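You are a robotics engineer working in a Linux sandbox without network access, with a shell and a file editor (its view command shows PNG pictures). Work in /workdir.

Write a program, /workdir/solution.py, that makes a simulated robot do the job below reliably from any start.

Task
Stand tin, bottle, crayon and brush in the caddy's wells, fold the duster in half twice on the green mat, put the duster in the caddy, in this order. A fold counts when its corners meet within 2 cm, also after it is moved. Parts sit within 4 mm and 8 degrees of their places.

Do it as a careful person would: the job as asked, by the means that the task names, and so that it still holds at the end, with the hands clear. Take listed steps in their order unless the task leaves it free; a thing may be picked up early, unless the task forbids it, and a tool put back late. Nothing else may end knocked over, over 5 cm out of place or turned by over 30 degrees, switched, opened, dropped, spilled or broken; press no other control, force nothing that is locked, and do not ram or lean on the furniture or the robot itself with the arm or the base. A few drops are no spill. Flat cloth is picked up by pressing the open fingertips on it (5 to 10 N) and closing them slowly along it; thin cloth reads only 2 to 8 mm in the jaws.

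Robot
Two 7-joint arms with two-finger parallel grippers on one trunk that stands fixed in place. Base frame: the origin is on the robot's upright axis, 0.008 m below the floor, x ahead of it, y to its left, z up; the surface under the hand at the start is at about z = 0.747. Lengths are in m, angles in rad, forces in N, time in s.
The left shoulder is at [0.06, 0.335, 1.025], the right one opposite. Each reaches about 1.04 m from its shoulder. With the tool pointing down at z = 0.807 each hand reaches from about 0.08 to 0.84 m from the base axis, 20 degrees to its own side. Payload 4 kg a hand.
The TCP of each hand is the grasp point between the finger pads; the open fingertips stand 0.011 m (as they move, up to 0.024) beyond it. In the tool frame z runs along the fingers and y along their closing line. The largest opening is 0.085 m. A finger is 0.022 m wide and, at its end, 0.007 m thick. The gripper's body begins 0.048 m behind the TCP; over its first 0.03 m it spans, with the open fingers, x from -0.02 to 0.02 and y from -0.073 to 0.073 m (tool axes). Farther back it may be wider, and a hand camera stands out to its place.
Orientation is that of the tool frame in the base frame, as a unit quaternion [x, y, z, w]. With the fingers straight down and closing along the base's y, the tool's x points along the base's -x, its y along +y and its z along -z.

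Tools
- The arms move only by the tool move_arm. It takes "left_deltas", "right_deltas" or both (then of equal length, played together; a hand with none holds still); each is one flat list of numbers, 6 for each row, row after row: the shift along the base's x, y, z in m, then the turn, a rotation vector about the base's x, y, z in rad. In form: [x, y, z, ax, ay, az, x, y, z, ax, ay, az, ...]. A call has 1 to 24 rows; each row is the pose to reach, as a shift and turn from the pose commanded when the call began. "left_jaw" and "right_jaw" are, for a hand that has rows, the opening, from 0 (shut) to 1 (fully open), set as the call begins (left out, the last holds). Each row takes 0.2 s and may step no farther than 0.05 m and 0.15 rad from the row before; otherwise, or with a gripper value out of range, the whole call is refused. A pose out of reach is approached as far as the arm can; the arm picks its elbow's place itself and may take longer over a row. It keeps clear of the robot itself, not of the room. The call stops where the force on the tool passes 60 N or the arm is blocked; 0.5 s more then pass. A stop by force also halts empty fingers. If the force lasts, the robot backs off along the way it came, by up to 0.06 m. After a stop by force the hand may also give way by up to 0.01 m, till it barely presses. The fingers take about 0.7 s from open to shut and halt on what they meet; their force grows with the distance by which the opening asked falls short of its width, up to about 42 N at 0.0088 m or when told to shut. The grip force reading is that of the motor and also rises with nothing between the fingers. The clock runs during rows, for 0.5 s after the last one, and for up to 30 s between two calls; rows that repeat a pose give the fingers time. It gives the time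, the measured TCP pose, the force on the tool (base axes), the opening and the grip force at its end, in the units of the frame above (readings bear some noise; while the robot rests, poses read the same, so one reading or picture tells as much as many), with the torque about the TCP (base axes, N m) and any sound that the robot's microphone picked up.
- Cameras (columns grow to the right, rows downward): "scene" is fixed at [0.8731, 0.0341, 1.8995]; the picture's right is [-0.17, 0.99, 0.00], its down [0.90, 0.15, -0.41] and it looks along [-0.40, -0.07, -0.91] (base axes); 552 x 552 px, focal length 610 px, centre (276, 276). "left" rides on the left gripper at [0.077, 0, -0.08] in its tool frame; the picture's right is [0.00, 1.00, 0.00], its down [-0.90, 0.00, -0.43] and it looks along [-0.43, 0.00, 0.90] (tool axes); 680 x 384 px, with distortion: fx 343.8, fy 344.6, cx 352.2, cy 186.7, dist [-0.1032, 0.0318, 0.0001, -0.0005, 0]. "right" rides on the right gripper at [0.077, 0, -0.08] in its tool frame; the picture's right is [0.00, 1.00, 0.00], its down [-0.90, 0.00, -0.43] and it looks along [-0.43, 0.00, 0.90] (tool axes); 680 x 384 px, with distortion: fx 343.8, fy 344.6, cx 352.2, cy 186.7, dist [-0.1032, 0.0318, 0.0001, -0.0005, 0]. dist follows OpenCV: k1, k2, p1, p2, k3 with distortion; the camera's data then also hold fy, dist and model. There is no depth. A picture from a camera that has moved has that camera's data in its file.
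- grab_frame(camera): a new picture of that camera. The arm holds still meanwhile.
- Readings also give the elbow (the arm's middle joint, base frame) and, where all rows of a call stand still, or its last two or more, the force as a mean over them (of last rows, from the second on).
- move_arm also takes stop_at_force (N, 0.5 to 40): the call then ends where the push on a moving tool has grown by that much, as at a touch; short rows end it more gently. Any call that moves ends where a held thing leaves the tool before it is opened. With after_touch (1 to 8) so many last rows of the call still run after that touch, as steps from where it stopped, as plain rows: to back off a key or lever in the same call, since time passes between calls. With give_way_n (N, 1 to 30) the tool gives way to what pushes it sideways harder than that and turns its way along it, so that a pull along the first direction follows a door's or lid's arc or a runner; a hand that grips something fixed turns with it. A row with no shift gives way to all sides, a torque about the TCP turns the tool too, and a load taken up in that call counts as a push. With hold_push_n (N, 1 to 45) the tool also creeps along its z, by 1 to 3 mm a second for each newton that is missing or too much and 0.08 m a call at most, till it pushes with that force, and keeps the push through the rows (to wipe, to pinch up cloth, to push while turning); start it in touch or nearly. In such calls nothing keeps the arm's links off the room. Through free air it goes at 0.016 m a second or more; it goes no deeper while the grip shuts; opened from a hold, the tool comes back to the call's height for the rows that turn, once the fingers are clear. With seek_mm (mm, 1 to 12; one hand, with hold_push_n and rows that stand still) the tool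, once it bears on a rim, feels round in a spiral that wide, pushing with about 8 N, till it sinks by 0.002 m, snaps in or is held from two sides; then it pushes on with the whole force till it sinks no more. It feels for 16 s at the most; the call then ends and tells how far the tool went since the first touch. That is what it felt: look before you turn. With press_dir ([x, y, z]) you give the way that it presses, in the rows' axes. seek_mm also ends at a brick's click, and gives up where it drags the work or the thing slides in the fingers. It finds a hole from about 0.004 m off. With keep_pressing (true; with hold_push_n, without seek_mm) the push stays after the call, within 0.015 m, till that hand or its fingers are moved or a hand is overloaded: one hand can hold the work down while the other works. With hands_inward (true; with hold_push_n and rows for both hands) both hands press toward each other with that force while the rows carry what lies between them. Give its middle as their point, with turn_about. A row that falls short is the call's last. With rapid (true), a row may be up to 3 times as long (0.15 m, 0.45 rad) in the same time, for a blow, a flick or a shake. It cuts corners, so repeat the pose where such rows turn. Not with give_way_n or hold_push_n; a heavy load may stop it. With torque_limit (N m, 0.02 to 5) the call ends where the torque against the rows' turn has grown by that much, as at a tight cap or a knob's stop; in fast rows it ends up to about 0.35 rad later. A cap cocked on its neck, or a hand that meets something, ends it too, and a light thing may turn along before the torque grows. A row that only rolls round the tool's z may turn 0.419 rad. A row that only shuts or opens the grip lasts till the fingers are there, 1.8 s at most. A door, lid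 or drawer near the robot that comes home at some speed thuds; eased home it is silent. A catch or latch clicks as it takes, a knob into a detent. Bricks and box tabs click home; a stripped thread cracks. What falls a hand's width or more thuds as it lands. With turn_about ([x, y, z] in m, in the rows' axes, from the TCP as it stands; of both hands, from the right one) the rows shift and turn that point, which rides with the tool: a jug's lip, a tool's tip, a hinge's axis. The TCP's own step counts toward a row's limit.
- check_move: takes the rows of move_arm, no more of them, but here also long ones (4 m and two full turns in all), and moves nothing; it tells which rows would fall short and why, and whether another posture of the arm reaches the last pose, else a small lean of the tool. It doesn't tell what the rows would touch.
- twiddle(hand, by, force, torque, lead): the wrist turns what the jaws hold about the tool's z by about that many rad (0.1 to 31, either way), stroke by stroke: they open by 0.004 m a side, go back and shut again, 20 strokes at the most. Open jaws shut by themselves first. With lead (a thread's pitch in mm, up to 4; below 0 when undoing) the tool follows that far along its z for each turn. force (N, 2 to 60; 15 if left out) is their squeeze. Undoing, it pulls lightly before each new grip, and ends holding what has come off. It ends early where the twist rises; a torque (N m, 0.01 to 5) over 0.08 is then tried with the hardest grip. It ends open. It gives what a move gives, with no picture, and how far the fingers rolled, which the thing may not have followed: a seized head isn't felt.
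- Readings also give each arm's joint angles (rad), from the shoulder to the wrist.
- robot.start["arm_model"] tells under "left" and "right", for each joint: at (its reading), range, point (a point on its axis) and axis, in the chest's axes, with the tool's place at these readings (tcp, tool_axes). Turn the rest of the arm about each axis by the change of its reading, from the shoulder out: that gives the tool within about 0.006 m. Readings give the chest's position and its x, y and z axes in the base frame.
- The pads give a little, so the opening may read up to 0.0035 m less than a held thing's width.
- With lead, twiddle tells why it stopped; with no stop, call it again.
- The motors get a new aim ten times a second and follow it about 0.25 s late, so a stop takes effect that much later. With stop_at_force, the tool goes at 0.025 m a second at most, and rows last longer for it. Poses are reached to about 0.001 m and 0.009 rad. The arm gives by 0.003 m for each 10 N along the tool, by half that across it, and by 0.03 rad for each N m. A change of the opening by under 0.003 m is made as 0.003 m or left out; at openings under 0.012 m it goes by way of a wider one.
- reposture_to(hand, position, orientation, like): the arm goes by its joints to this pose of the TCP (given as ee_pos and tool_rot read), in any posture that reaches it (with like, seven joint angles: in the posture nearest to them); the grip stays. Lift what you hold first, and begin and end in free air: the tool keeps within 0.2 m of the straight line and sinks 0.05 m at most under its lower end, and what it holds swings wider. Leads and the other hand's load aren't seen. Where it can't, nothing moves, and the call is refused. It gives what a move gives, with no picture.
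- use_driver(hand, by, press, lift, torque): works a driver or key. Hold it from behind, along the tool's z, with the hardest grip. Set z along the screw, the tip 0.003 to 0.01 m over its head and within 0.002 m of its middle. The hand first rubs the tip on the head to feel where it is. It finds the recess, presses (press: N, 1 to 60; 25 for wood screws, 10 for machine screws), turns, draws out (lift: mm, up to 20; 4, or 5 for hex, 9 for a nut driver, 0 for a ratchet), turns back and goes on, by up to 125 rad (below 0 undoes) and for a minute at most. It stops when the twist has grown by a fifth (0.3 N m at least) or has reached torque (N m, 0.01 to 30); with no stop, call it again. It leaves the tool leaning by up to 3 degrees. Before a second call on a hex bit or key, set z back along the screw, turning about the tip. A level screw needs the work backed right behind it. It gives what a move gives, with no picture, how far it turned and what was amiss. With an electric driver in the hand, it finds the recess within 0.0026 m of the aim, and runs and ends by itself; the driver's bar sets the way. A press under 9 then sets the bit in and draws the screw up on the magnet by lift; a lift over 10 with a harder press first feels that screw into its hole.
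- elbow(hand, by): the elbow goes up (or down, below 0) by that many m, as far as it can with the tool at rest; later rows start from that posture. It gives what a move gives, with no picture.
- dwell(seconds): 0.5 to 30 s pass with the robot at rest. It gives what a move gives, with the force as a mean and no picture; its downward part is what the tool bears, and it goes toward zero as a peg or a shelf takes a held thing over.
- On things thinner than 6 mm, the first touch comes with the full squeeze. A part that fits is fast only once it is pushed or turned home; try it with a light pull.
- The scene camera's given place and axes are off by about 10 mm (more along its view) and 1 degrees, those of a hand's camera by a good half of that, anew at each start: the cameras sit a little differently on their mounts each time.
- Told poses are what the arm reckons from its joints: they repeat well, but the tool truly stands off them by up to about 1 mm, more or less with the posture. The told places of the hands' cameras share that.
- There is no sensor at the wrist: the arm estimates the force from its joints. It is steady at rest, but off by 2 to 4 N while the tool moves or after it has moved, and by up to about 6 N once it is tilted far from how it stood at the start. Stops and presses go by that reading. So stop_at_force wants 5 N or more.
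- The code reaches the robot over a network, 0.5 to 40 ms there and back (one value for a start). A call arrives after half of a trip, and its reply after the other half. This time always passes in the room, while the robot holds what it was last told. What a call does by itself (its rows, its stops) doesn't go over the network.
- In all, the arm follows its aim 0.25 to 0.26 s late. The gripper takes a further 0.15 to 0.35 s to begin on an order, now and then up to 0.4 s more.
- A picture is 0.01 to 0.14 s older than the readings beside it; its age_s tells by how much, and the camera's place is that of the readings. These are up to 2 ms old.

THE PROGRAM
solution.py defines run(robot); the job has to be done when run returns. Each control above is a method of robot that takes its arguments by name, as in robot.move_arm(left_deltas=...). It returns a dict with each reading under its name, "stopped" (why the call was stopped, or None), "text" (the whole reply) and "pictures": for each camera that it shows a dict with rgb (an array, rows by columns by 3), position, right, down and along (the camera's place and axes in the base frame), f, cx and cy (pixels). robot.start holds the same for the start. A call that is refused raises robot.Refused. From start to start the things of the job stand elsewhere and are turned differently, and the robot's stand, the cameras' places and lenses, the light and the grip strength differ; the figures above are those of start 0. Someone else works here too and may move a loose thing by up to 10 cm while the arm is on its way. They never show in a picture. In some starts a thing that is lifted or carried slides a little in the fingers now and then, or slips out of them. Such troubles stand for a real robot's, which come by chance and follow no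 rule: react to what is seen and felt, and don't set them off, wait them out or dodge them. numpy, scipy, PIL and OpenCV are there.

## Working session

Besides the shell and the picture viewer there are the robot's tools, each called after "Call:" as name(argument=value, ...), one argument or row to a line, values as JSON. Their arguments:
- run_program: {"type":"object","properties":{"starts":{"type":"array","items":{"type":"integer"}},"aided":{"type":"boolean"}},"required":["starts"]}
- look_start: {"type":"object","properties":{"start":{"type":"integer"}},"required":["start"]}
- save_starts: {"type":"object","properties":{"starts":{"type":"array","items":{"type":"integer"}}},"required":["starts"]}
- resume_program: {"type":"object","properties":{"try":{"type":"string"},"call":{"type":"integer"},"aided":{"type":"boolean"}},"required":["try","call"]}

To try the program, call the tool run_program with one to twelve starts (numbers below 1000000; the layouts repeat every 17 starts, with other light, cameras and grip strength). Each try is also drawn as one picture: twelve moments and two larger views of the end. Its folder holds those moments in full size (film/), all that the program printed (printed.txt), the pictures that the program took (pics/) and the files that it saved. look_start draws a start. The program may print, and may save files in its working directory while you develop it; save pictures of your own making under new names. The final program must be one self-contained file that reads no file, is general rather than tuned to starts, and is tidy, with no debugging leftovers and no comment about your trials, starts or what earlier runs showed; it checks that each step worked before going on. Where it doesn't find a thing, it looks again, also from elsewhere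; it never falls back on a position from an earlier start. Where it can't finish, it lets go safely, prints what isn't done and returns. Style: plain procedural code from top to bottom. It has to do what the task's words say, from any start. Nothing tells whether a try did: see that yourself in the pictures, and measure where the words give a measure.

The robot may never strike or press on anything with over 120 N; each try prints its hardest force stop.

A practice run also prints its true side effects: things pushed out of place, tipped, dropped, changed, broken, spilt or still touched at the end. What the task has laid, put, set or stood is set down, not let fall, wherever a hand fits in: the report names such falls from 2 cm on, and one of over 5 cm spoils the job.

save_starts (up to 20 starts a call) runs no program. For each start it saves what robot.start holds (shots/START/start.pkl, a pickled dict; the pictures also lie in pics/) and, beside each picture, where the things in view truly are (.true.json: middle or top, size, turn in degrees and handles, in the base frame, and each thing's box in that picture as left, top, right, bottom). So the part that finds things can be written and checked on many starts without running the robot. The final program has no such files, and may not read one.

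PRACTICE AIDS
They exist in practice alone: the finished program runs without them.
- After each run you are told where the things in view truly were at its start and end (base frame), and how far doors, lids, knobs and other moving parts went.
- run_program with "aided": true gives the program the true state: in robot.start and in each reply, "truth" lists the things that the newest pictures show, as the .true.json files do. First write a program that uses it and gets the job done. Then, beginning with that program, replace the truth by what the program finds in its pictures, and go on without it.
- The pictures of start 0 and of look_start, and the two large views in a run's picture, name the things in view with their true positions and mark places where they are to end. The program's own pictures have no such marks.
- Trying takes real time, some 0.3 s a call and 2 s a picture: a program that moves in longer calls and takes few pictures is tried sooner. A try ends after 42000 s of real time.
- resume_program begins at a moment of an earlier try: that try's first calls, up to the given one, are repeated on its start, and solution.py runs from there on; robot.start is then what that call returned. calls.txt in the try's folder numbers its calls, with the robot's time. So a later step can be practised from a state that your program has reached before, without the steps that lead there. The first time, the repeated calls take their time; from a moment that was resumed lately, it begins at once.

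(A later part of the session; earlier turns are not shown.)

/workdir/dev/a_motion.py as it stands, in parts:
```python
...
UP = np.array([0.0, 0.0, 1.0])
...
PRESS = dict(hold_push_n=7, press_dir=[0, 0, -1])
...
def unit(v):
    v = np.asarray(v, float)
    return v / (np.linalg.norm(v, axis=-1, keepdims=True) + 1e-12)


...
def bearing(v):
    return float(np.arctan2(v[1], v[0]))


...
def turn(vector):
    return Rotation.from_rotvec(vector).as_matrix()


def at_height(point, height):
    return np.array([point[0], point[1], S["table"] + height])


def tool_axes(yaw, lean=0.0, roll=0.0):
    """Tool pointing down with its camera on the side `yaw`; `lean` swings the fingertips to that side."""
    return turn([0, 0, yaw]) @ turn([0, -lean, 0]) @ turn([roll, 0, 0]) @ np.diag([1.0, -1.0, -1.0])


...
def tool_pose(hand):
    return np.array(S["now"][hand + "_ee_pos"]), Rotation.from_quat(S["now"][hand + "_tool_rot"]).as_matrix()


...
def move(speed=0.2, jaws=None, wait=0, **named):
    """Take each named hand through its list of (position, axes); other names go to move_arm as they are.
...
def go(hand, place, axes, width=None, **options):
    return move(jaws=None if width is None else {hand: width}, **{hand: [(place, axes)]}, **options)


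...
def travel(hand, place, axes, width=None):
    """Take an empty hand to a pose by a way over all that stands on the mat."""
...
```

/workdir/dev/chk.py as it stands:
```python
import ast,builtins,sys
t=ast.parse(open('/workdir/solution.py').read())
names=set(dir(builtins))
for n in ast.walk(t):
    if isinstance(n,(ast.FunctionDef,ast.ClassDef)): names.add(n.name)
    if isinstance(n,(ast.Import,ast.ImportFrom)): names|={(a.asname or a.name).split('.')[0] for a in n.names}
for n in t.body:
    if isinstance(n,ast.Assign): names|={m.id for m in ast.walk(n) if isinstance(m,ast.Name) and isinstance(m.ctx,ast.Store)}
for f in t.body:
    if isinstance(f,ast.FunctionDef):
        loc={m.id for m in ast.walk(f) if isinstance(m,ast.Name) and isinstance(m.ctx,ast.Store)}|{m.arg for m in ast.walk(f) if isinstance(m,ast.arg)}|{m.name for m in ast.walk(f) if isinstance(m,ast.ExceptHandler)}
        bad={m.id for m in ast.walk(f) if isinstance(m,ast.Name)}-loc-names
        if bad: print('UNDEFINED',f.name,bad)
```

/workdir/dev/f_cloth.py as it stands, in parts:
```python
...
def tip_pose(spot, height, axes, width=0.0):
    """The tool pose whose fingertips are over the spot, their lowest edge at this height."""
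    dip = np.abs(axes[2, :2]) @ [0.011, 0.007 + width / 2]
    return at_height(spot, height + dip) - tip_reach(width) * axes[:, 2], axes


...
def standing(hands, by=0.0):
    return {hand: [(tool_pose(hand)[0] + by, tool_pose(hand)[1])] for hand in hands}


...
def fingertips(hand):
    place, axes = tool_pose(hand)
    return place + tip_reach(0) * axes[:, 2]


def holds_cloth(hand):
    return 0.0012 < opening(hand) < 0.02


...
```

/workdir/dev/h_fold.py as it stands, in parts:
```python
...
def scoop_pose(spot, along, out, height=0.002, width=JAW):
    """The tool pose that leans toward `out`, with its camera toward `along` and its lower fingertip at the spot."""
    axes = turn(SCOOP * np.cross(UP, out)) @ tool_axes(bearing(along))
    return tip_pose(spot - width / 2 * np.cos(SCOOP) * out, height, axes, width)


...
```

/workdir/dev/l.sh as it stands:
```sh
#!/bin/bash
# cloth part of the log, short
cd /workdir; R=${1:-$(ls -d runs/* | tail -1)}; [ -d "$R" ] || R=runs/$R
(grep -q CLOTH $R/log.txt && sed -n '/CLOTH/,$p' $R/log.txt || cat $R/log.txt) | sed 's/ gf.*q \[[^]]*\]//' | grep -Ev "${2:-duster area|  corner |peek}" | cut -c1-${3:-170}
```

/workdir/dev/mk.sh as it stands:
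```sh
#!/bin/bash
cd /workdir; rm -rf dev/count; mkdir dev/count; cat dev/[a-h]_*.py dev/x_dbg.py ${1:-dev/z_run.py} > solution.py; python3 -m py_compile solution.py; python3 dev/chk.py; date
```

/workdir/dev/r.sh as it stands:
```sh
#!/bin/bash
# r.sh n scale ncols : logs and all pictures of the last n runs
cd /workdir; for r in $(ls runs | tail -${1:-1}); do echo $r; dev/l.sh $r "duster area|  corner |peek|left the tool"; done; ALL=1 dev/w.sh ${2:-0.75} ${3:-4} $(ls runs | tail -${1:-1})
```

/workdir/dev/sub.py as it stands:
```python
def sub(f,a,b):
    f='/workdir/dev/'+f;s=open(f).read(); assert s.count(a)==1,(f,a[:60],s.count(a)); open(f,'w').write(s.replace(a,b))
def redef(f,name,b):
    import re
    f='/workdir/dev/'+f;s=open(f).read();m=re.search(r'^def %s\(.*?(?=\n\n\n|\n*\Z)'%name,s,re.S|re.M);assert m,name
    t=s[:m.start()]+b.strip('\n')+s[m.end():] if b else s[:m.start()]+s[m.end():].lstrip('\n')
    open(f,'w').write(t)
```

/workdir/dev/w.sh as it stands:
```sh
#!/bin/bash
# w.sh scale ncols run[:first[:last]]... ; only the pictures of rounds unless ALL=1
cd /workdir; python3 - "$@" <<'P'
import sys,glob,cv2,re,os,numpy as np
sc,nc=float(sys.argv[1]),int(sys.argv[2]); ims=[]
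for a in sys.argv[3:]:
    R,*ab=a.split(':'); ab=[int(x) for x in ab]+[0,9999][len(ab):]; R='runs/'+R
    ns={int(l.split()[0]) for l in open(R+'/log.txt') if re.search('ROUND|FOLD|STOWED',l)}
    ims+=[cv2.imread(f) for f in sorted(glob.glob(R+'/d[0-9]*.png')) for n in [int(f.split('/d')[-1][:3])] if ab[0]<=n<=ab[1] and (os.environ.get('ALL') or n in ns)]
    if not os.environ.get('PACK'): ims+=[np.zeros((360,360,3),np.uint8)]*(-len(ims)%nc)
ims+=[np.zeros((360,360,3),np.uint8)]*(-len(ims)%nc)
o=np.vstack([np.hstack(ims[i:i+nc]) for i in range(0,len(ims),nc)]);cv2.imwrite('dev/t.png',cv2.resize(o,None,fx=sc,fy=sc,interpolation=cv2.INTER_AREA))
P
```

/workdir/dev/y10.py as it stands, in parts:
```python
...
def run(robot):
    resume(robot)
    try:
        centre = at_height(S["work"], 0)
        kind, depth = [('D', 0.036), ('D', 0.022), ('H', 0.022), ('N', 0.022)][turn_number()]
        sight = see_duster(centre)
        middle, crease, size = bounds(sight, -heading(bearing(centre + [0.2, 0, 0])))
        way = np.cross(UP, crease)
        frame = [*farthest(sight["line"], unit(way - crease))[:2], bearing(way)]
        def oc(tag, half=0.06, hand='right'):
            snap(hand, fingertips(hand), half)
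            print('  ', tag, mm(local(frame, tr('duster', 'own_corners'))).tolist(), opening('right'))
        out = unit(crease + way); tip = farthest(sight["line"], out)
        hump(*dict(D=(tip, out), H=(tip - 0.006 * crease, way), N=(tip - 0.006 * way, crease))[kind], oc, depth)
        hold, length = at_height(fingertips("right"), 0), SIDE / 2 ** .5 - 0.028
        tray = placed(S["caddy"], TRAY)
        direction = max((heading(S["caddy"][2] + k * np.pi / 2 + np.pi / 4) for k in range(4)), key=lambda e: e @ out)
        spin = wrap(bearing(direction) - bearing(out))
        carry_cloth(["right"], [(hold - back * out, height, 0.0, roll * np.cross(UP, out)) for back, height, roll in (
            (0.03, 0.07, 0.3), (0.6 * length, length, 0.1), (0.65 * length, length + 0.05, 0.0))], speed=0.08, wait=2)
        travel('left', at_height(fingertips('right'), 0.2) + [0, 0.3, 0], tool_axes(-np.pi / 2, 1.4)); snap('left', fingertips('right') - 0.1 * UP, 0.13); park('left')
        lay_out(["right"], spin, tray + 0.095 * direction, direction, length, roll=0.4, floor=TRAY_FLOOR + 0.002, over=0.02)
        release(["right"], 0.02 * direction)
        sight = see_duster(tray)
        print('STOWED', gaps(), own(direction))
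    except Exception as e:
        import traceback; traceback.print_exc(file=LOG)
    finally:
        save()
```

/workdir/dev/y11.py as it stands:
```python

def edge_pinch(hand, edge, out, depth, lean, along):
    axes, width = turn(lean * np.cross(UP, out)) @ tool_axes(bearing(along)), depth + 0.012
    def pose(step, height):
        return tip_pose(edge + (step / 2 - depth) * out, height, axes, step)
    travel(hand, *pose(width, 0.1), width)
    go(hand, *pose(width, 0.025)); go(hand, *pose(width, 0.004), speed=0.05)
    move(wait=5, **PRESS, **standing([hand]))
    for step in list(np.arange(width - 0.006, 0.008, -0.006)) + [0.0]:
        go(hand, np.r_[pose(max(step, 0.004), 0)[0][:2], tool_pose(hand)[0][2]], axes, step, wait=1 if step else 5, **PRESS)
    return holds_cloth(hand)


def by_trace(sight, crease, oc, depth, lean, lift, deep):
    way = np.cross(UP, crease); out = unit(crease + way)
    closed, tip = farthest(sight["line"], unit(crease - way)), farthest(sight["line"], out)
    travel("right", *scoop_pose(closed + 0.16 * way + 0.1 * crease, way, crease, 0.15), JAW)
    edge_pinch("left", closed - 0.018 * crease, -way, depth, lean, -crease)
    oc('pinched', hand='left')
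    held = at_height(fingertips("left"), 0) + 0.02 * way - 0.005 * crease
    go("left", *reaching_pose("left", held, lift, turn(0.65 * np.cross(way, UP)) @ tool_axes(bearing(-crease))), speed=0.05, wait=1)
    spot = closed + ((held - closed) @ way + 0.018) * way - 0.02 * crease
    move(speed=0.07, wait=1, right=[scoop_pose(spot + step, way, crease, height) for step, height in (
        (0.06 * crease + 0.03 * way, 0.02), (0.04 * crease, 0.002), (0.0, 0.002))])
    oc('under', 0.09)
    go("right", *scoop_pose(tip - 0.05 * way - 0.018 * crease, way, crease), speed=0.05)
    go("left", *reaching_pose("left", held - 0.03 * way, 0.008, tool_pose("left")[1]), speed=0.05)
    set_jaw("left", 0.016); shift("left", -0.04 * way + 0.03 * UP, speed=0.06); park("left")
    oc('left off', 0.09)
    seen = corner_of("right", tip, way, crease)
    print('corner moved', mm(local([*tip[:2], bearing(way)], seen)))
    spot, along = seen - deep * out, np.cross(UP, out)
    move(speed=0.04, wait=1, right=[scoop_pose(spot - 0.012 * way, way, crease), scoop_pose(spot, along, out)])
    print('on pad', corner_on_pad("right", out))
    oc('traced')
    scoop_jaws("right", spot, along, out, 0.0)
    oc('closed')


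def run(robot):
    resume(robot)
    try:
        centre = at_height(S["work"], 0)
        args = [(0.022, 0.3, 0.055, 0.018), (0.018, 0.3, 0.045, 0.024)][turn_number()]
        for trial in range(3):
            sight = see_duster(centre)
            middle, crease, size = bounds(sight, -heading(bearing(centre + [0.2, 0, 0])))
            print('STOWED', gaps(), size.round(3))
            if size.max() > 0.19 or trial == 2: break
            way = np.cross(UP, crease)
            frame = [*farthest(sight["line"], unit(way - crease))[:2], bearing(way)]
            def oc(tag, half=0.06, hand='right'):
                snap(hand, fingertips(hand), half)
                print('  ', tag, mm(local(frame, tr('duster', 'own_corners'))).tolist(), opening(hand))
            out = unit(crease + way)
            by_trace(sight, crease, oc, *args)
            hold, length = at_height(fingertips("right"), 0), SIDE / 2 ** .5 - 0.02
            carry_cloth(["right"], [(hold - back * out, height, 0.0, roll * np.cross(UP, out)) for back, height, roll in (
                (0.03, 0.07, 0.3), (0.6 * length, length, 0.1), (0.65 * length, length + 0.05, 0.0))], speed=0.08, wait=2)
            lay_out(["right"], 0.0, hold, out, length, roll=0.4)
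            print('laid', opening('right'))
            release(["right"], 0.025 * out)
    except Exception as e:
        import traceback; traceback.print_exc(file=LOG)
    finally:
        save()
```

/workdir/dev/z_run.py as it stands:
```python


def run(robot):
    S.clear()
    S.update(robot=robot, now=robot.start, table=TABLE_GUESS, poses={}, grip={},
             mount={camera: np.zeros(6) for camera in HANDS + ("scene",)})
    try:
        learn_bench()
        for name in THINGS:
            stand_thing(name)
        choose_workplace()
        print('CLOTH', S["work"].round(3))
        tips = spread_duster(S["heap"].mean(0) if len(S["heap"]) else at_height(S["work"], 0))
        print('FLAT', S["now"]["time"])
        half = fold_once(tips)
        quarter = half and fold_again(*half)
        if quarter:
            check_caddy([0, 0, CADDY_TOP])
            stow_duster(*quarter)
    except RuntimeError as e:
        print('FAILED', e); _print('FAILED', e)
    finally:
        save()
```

View /workdir/dev/t.png

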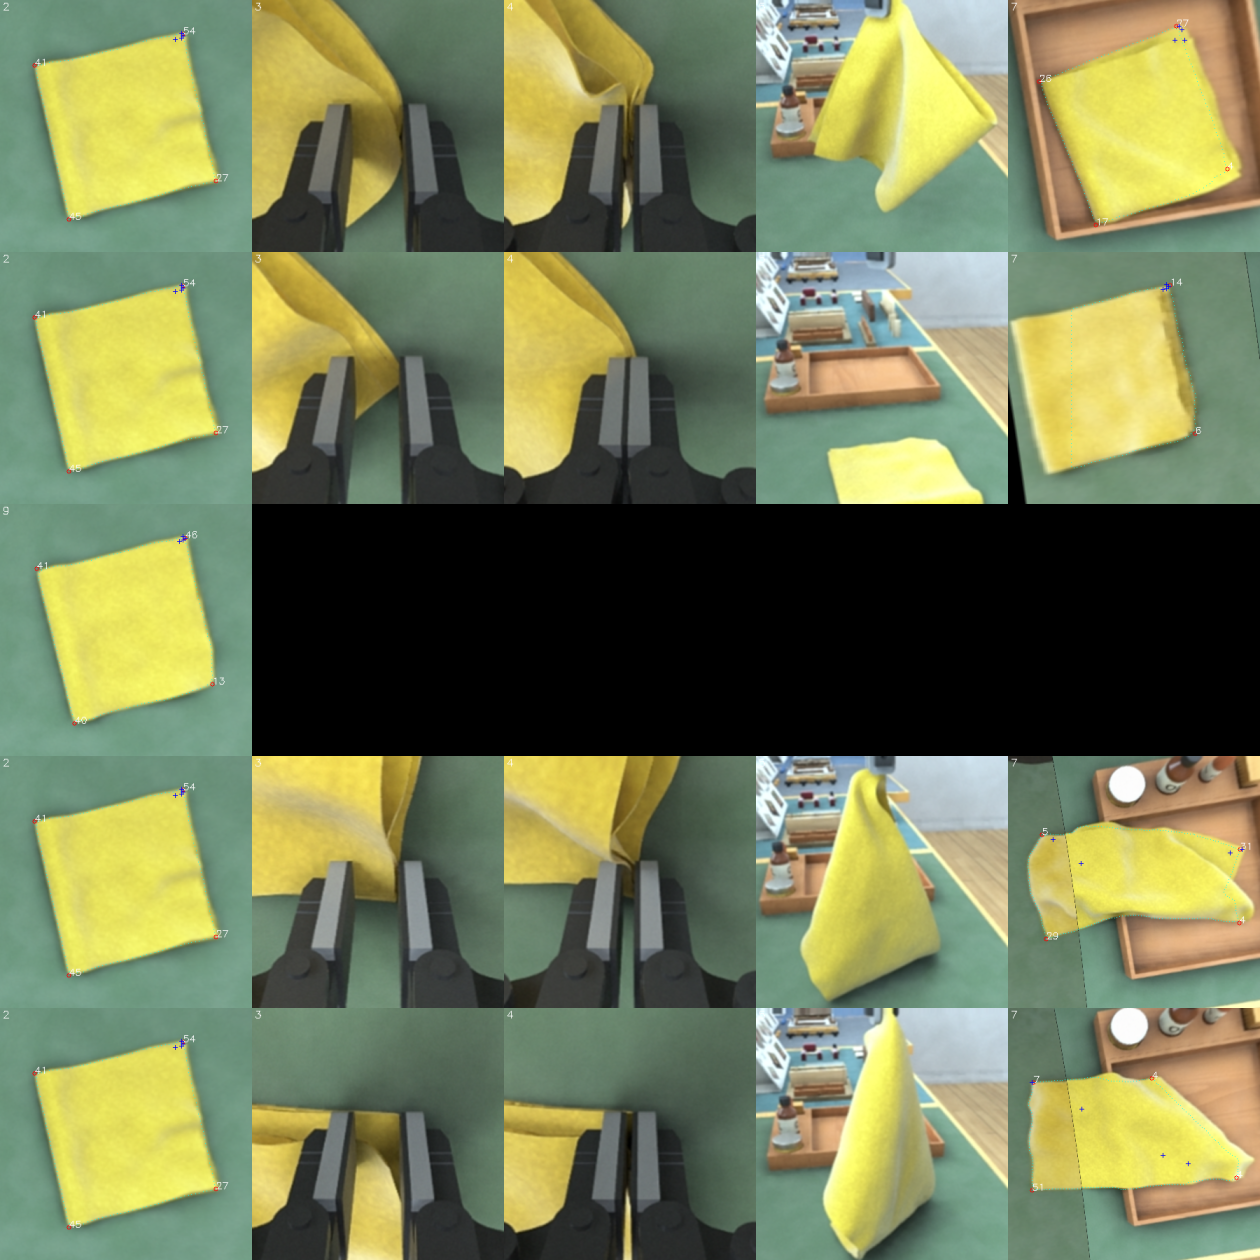

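```bash
cd /workdir && cat > /tmp/p.py <<'E'
import sys; sys.path.insert(0,'/workdir/dev')
from sub import *
sub('y10.py',"[('D', 0.036), ('D', 0.022), ('H', 0.022), ('N', 0.022)]","[('D', 0.024), ('D', 0.03), ('D', 0.038)]")
sub('y10.py',"out = unit(crease + way); tip","out = unit(crease - way); tip")
sub('y10.py',"key=lambda e: e @ out)","key=lambda e: e @ (crease + way))")
sub('y10.py',"        hold, length","        if not holds_cloth('right'): return\n        hold, length")
E
python3 /tmp/p.py && dev/mk.sh dev/y10.py
```

```text
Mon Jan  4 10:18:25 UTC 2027
```

Call:
resume_program(
  try="070_start2",
  call=271,
  aided=true,
)

```text
start 2: the program ran to its end; ended at 548 s after 31 calls; force stops 0; side effects: none; picture: runs/095_start2/film.png
truly, at the start (base frame, m): caddy middle [0.625, -0.274, 0.75], turned -80.0 degrees; wax tin middle [0.49, -0.112, 0.752], turned 163.0 degrees; oil bottle middle [0.617, -0.022, 0.777], turned 168.0 degrees; filler crayon middle [0.589, -0.128, 0.77], turned 173.0 degrees; buffing brush middle [0.561, 0.058, 0.754], turned 101.0 degrees; duster middle [0.52, 0.252, 0.756], its own corners [[0.632, 0.278, 0.738], [0.528, 0.262, 0.738], [0.391, 0.161, 0.738], [0.537, 0.309, 0.74]], 26% lying open; green mat top [0.706, 0.01, 0.737], turned 99.0 degrees; caddy top [0.592, -0.279, 0.742], turned 100.0 degrees; drawer pull middle [0.526, -0.569, 0.758], turned -81.0 degrees; short divider middle [0.719, -0.509, 0.753], turned -81.0 degrees
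truly, at the end (base frame, m): caddy middle [0.625, -0.274, 0.75], turned -80.0 degrees; wax tin middle [0.725, -0.176, 0.764], turned 146.0 degrees; oil bottle middle [0.735, -0.236, 0.789], turned -166.0 degrees; filler crayon middle [0.744, -0.289, 0.782], turned 51.0 degrees; buffing brush middle [0.753, -0.344, 0.766], turned 10.0 degrees; duster middle [0.575, -0.28, 0.751], its own corners [[0.664, -0.22, 0.745], [0.622, -0.201, 0.75], [0.641, -0.202, 0.743], [0.642, -0.19, 0.743]], 28% lying open; green mat top [0.706, 0.01, 0.737], turned 99.0 degrees; caddy top [0.593, -0.28, 0.742], turned 100.0 degrees; short divider middle [0.719, -0.509, 0.753], turned -81.0 degrees; drawer pull middle [0.526, -0.569, 0.758], turned -81.0 degrees; long divider middle [0.604, -0.583, 0.753], turned -81.0 degrees; short divider middle [0.726, -0.551, 0.753], turned -81.0 degrees; drawer side middle [0.732, -0.593, 0.765], turned -81.0 degrees; drawer pull middle [0.535, -0.628, 0.758], turned -81.0 degrees; drawer side middle [0.739, -0.638, 0.765], turned -81.0 degrees
```

Call:
resume_program(
  try="070_start2",
  call=271,
  aided=true,
)

```text
start 2: the program ran to its end; ended at 543 s after 33 calls; force stops 0; side effects: none; picture: runs/096_start2/film.png
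truly, at the start (base frame, m): caddy middle [0.625, -0.274, 0.75], turned -80.0 degrees; wax tin middle [0.49, -0.112, 0.752], turned 163.0 degrees; oil bottle middle [0.617, -0.022, 0.777], turned 168.0 degrees; filler crayon middle [0.589, -0.128, 0.77], turned 173.0 degrees; buffing brush middle [0.561, 0.058, 0.754], turned 101.0 degrees; duster middle [0.52, 0.252, 0.756], its own corners [[0.632, 0.278, 0.738], [0.528, 0.262, 0.738], [0.391, 0.161, 0.738], [0.537, 0.309, 0.74]], 26% lying open; green mat top [0.706, 0.01, 0.737], turned 99.0 degrees; caddy top [0.592, -0.279, 0.742], turned 100.0 degrees; drawer pull middle [0.526, -0.569, 0.758], turned -81.0 degrees; short divider middle [0.719, -0.509, 0.753], turned -81.0 degrees
truly, at the end (base frame, m): caddy middle [0.625, -0.274, 0.75], turned -80.0 degrees; wax tin middle [0.725, -0.176, 0.764], turned 146.0 degrees; oil bottle middle [0.735, -0.236, 0.789], turned -166.0 degrees; filler crayon middle [0.744, -0.289, 0.782], turned 51.0 degrees; buffing brush middle [0.753, -0.344, 0.766], turned 10.0 degrees; duster middle [0.577, 0.023, 0.753], its own corners [[0.572, -0.011, 0.738], [0.621, -0.016, 0.74], [0.57, 0.006, 0.738], [0.58, -0.002, 0.738]], 21% lying open; green mat top [0.706, 0.01, 0.737], turned 99.0 degrees; caddy top [0.593, -0.28, 0.742], turned 100.0 degrees
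```

Call:
resume_program(
  try="070_start2",
  call=271,
  aided=true,
)

```text
start 2: the program ran to its end; ended at 542 s after 34 calls; force stops 0; side effects: none; picture: runs/097_start2/film.png
truly, at the start (base frame, m): caddy middle [0.625, -0.274, 0.75], turned -80.0 degrees; wax tin middle [0.49, -0.112, 0.752], turned 163.0 degrees; oil bottle middle [0.617, -0.022, 0.777], turned 168.0 degrees; filler crayon middle [0.589, -0.128, 0.77], turned 173.0 degrees; buffing brush middle [0.561, 0.058, 0.754], turned 101.0 degrees; duster middle [0.52, 0.252, 0.756], its own corners [[0.632, 0.278, 0.738], [0.528, 0.262, 0.738], [0.391, 0.161, 0.738], [0.537, 0.309, 0.74]], 26% lying open; green mat top [0.706, 0.01, 0.737], turned 99.0 degrees; caddy top [0.592, -0.279, 0.742], turned 100.0 degrees; drawer pull middle [0.526, -0.569, 0.758], turned -81.0 degrees; short divider middle [0.719, -0.509, 0.753], turned -81.0 degrees
truly, at the end (base frame, m): caddy middle [0.625, -0.274, 0.75], turned -80.0 degrees; wax tin middle [0.725, -0.176, 0.764], turned 146.0 degrees; oil bottle middle [0.735, -0.236, 0.789], turned -166.0 degrees; filler crayon middle [0.744, -0.289, 0.782], turned 51.0 degrees; buffing brush middle [0.753, -0.344, 0.766], turned 10.0 degrees; duster middle [0.596, -0.019, 0.749], its own corners [[0.582, -0.014, 0.738], [0.592, 0.004, 0.739], [0.547, 0.029, 0.738], [0.557, 0.006, 0.738]], 22% lying open; green mat top [0.706, 0.01, 0.737], turned 99.0 degrees; caddy top [0.593, -0.28, 0.742], turned 100.0 degrees
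```

```bash
cd /workdir && dev/r.sh 3 0.7 5
```

```text
095_start2
  3    half [[-4, -5, 6], [-10, -6, 8], [-2, -4, 1], [-3, 0, 1]] 0.0153
  4    shut [[-4, -4, 6], [-10, -5, 8], [-1, -3, 1], [-3, 0, 1]] 0.0024
  7 STOWED gaps [46, 12, 20, 37, 29, 23] z [ 8. 13.  6.  6.] [[1, 27, 8], [10, -18, 13], [0, -2, 6], [-11, -8, 6]]
096_start2
  3    half [[-1, -2, 6], [-7, -2, 8], [1, 0, 1], [-1, 2, 1]] 0.0159
  4    shut [[-2, -1, 7], [-9, -2, 8], [-1, 0, 1], [-2, 3, 1]] 0.0021
  5   !short [ 0.59  -0.009  1.007] 523.5 right [0.5742, 0.0099, 1.0011] F [-0.2, -0.4, 0.8] w 0.0021 ['right hand out of reach, approached as far as the arm can: row 1 (
  9 STOWED gaps [49, 12, 55, 12, 17, 43] z [1. 3. 1. 1.] [[12, -8, 1], [-12, 35, 3], [0, -20, 1], [0, -7, 1]]
097_start2
  3    half [[-1, -7, 6], [-8, -7, 8], [0, -5, 1], [-1, -3, 1]] 0.0165
  4    shut [[-1, -6, 6], [-6, -7, 8], [1, -4, 1], [0, -2, 1]] 0.0027
  4   !short [0.585 0.006 1.005] 512.1 right [0.5809, 0.0054, 0.9942] F [1.1, -0.4, 0.6] w 0.0027 ['right hand out of reach, approached as far as the arm can: row 19 (row
  5   !short [ 0.597 -0.013  1.007] 523.1 right [0.5803, 0.0058, 0.9997] F [0.6, -0.8, 0.9] w 0.0027 ['right hand out of reach, approached as far as the arm can: row 1 (r
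  9 STOWED gaps [20, 25, 51, 32, 55, 35] z [1. 2. 1. 1.] [[9, 22, 1], [-11, 20, 2], [-6, -32, 1], [7, -10, 1]]
```

View /workdir/dev/t.png

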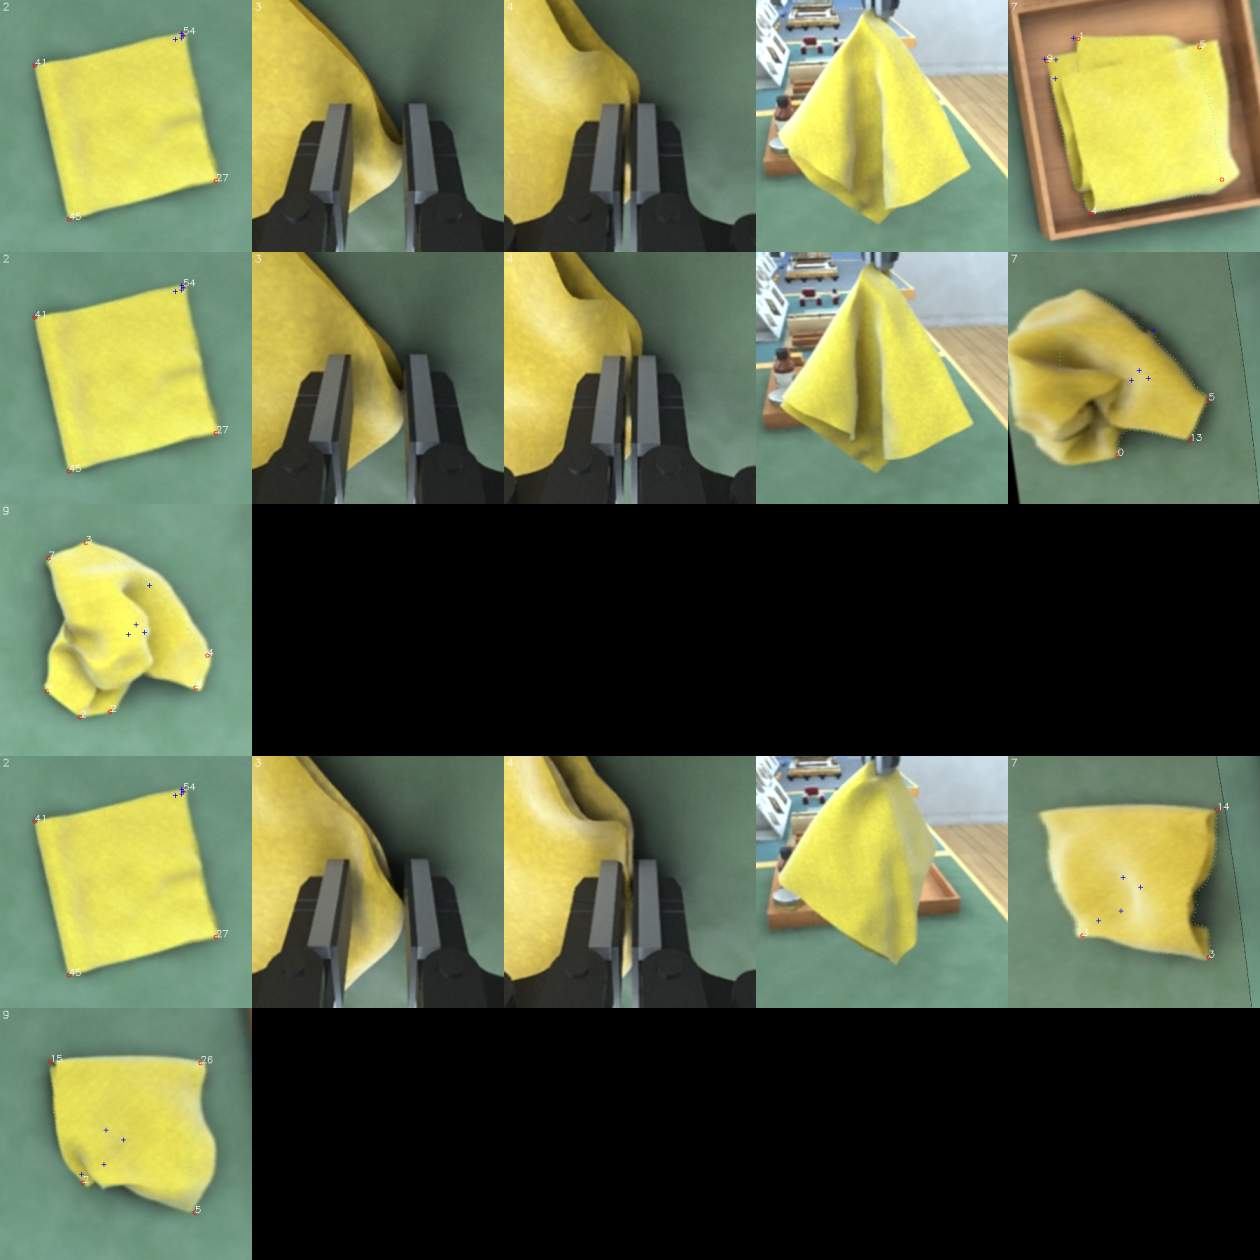

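```bash
cd /workdir && cat > /tmp/p.py <<'E'
import sys; sys.path.insert(0,'/workdir/dev')
from sub import *
redef('y11.py','edge_pinch','''
def hump(hand, tip, out, along, depth):
    width = depth + 0.01
    def pose(step, height):
        return tip_pose(tip + (step / 2 - depth) * out, height, turn(0.0025 / (step + 0.007) * np.cross(UP, out)) @ tool_axes(bearing(along)), step)
    travel(hand, *pose(width, 0.1), width)
    go(hand, *pose(width, 0.025)); go(hand, *pose(width, 0.004), speed=0.05)
    move(wait=5, **PRESS, **standing([hand]))
    for step in list(np.arange(width - 0.006, 0.008, -0.006)) + [0.0]:
        place, axes = pose(max(step, 0.006), 0)
        go(hand, np.r_[place[:2], tool_pose(hand)[0][2]], axes, step, wait=1 if step else 5, **PRESS)
''')
sub('y11.py','edge_pinch("left", closed - 0.018 * crease, -way, depth, lean, -crease)','hump("left", closed, unit(crease - way), -out, depth)')
sub('y11.py','held = at_height(fingertips("left"), 0) + 0.02 * way - 0.005 * crease','held = closed + 0.012 * way - 0.014 * crease')
sub('y11.py','@ tool_axes(bearing(-crease))), speed=0.05, wait=1)','@ tool_axes(bearing(-out) - lean)), speed=0.05, wait=1)')
sub('y11.py','+ 0.018) * way - 0.02 * crease','+ 0.02) * way - 0.02 * crease')
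sub('y11.py','''    move(speed=0.07, wait=1, right=[scoop''','''    go("right", *scoop_pose(spot + 0.06 * crease + 0.03 * way, way, crease, 0.02)); oc('raised', 0.1, 'left')
    move(speed=0.07, wait=1, right=[scoop''')
sub('y11.py','tip - 0.05 * way - 0.018 * crease','tip - 0.065 * way - 0.018 * crease')
sub('y11.py','held - 0.03 * way, 0.008','held - 0.012 * way, 0.008')
sub('y11.py','[(0.022, 0.3, 0.055, 0.018), (0.018, 0.3, 0.045, 0.024)]','[(0.026, 0.3, 0.055, 0.018), (0.026, 0.0, 0.05, 0.024)]')
E
python3 /tmp/p.py && dev/mk.sh dev/y11.py
```

```text
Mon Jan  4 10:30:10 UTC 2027
```

Call:
resume_program(
  try="070_start2",
  call=271,
  aided=true,
)

```text
start 2: the program ran to its end; ended at 634 s after 102 calls; force stops 0; side effects: none; picture: runs/098_start2/film.png
truly, at the start (base frame, m): caddy middle [0.625, -0.274, 0.75], turned -80.0 degrees; wax tin middle [0.49, -0.112, 0.752], turned 163.0 degrees; oil bottle middle [0.617, -0.022, 0.777], turned 168.0 degrees; filler crayon middle [0.589, -0.128, 0.77], turned 173.0 degrees; buffing brush middle [0.561, 0.058, 0.754], turned 101.0 degrees; duster middle [0.52, 0.252, 0.756], its own corners [[0.632, 0.278, 0.738], [0.528, 0.262, 0.738], [0.391, 0.161, 0.738], [0.537, 0.309, 0.74]], 26% lying open; green mat top [0.706, 0.01, 0.737], turned 99.0 degrees; caddy top [0.592, -0.279, 0.742], turned 100.0 degrees; drawer pull middle [0.526, -0.569, 0.758], turned -81.0 degrees; short divider middle [0.719, -0.509, 0.753], turned -81.0 degrees
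truly, at the end (base frame, m): caddy middle [0.625, -0.274, 0.75], turned -80.0 degrees; wax tin middle [0.725, -0.176, 0.764], turned 146.0 degrees; oil bottle middle [0.735, -0.236, 0.789], turned -166.0 degrees; filler crayon middle [0.744, -0.289, 0.782], turned 51.0 degrees; buffing brush middle [0.753, -0.344, 0.766], turned 10.0 degrees; duster middle [0.491, -0.006, 0.743], its own corners [[0.535, -0.092, 0.744], [0.541, -0.088, 0.747], [0.553, -0.094, 0.738], [0.554, -0.098, 0.739]], 25% lying open; green mat top [0.706, 0.01, 0.737], turned 99.0 degrees; caddy top [0.593, -0.28, 0.742], turned 100.0 degrees
```

```bash
cd /workdir && dev/r.sh 1 0.7 6
```

```text
098_start2
  2 STOWED gaps [6, 3, 11, 7, 6, 11] z [7. 8. 1. 1.] [0.162 0.158]
  3    pinched [[-3, -3, 6], [-9, -4, 8], [0, -2, 1], [-3, 1, 1]] 0.0039
  4    raised [[-12, -25, 8], [-19, -25, 9], [-8, -21, 1], [-10, -18, 1]] 0.0021
  5    under [[-12, -25, 8], [-19, -25, 9], [-8, -21, 1], [-10, -18, 1]] 0.0852
  6    left off [[-12, -21, 9], [-20, -21, 9], [-7, -16, 1], [-10, -14, 1]] 0.0852
  7 corner moved [-13 -14   0]
  8 on pad (np.float64(0.01550000000000001), np.float64(0.012))
  9    traced [[-12, -21, 9], [-20, -21, 9], [-8, -15, 1], [-10, -14, 1]] 0.0852
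 10    closed [[-8, -26, 8], [-16, -26, 9], [-4, -19, 1], [-6, -19, 1]] 0.0027
 10 laid 0.0027
 12 STOWED gaps [17, 2, 27, 14, 12, 29] z [9. 9. 1. 1.] [0.163 0.157]
 13    pinched [[-6, -5, 10], [-22, -4, 9], [4, 2, 1], [5, 3, 1]] 0.0045
 14    raised [[0, -91, 7], [-14, -81, 8], [12, -74, 1], [14, -75, 2]] 0.0027
 15    under [[-5, -103, 6], [-11, -89, 7], [11, -89, 1], [12, -90, 2]] 0.0855
 16    left off [[18, -89, 6], [13, -77, 9], [28, -72, 1], [31, -73, 2]] 0.0852
 17 corner moved [  4 -14   0]
 18 on pad (np.float64(0.039500000000000035), np.float64(0.0445))
 19    traced [[51, -81, 7], [50, -75, 10], [56, -63, 1], [60, -63, 2]] 0.0852
 20    closed [[51, -81, 7], [48, -74, 10], [56, -63, 1], [60, -63, 2]] 0.0
 20 laid 0.0
 22 STOWED gaps [7, 4, 16, 20, 19, 18] z [ 7. 10.  1.  2.] [0.16 0.16]
```

View /workdir/dev/t.png

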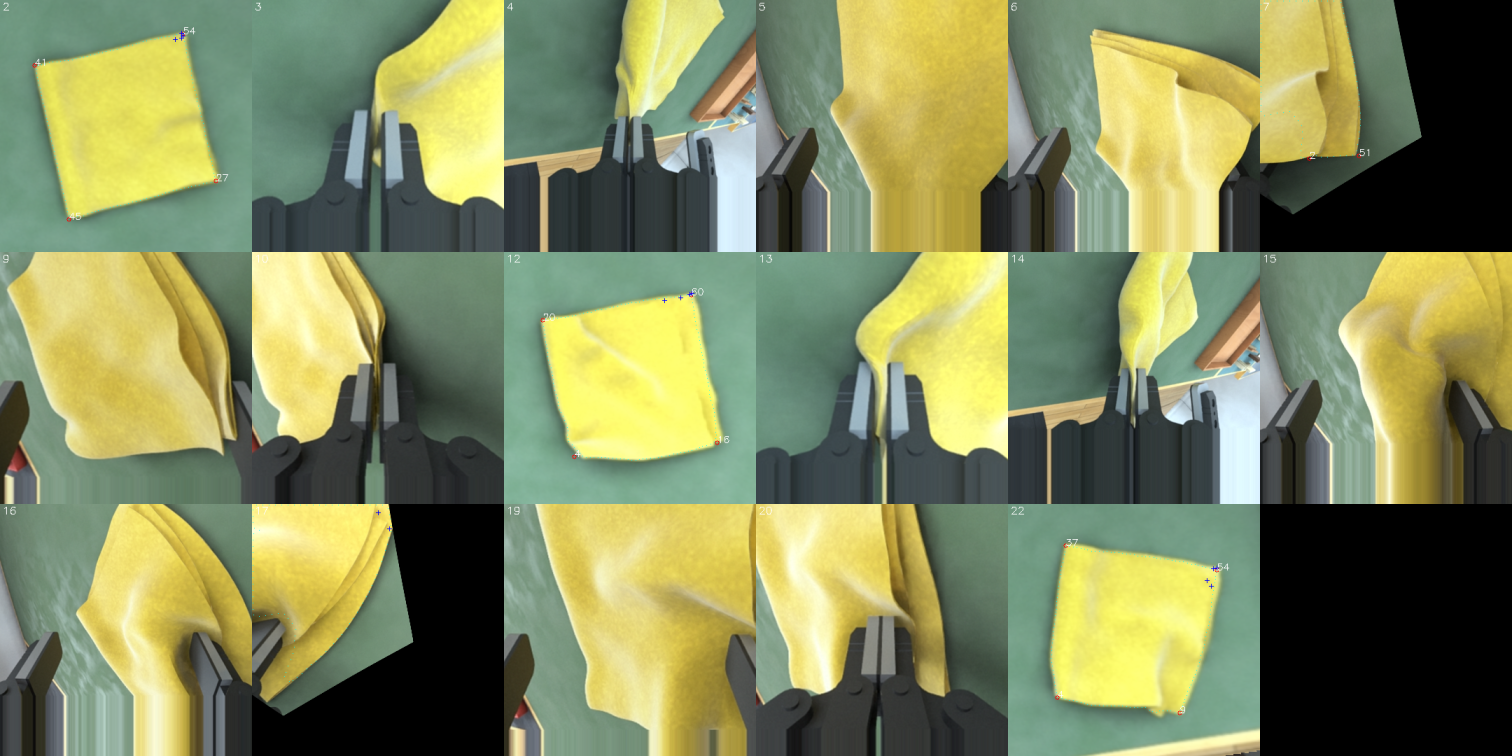

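```bash
cd /workdir; ls; ls dev; wc -l dev/*.py; cat dev/mk.sh
```

```text
__pycache__
dev
pics
runs
shots
solution.py
start0
a_motion.py
b_vision.py
c_things.py
cal.pkl
chk.py
count
d_stand.py
e1.py
e2.py
e3.py
e_sight.py
f1.py
f_cloth.py
fan.py
full.py
g_spread.py
h_fold.py
held.pkl
l.sh
last.sh
m0.png
m1.png
m2.png
meas.py
mk.sh
mont.py
off.py
old_f_spread.txt
old_g_spread.txt
old_h_fold.txt
old_h_fold2.txt
r.sh
rp
rp.py
s.py
sub.py
t.png
t1.py
t2.py
t3.py
t4.py
t5.py
t6.py
t7.py
t8.py
t9.py
tile.py
v.sh
v2.py
w.sh
x_dbg.py
y1.py
y10.py
y11.py
y2.py
y3.py
y4.py
y5.py
y6.py
y7.py
y8.py
y9.py
z_run.py
zoom.py
   268 dev/a_motion.py
   279 dev/b_vision.py
   188 dev/c_things.py
    13 dev/chk.py
   401 dev/d_stand.py
    33 dev/e1.py
    19 dev/e2.py
    26 dev/e3.py
   117 dev/e_sight.py
    19 dev/f1.py
   156 dev/f_cloth.py
    18 dev/fan.py
    10 dev/full.py
   237 dev/g_spread.py
   231 dev/h_fold.py
    16 dev/meas.py
     7 dev/mont.py
    20 dev/off.py
     8 dev/rp.py
    14 dev/s.py
     7 dev/sub.py
    30 dev/t1.py
    35 dev/t2.py
    13 dev/t3.py
    20 dev/t4.py
     5 dev/t5.py
    51 dev/t6.py
    16 dev/t7.py
    18 dev/t8.py
    19 dev/t9.py
    11 dev/tile.py
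    16 dev/v2.py
    81 dev/x_dbg.py
    42 dev/y1.py
    48 dev/y10.py
    68 dev/y11.py
    16 dev/y2.py
    25 dev/y3.py
    35 dev/y4.py
    35 dev/y5.py
    34 dev/y6.py
    42 dev/y7.py
    15 dev/y8.py
    29 dev/y9.py
    23 dev/z_run.py
    14 dev/zoom.py
  2828 total
#!/bin/bash
cd /workdir; rm -rf dev/count; mkdir dev/count; cat dev/[a-h]_*.py dev/x_dbg.py ${1:-dev/z_run.py} > solution.py; python3 -m py_compile solution.py; python3 dev/chk.py; date
```

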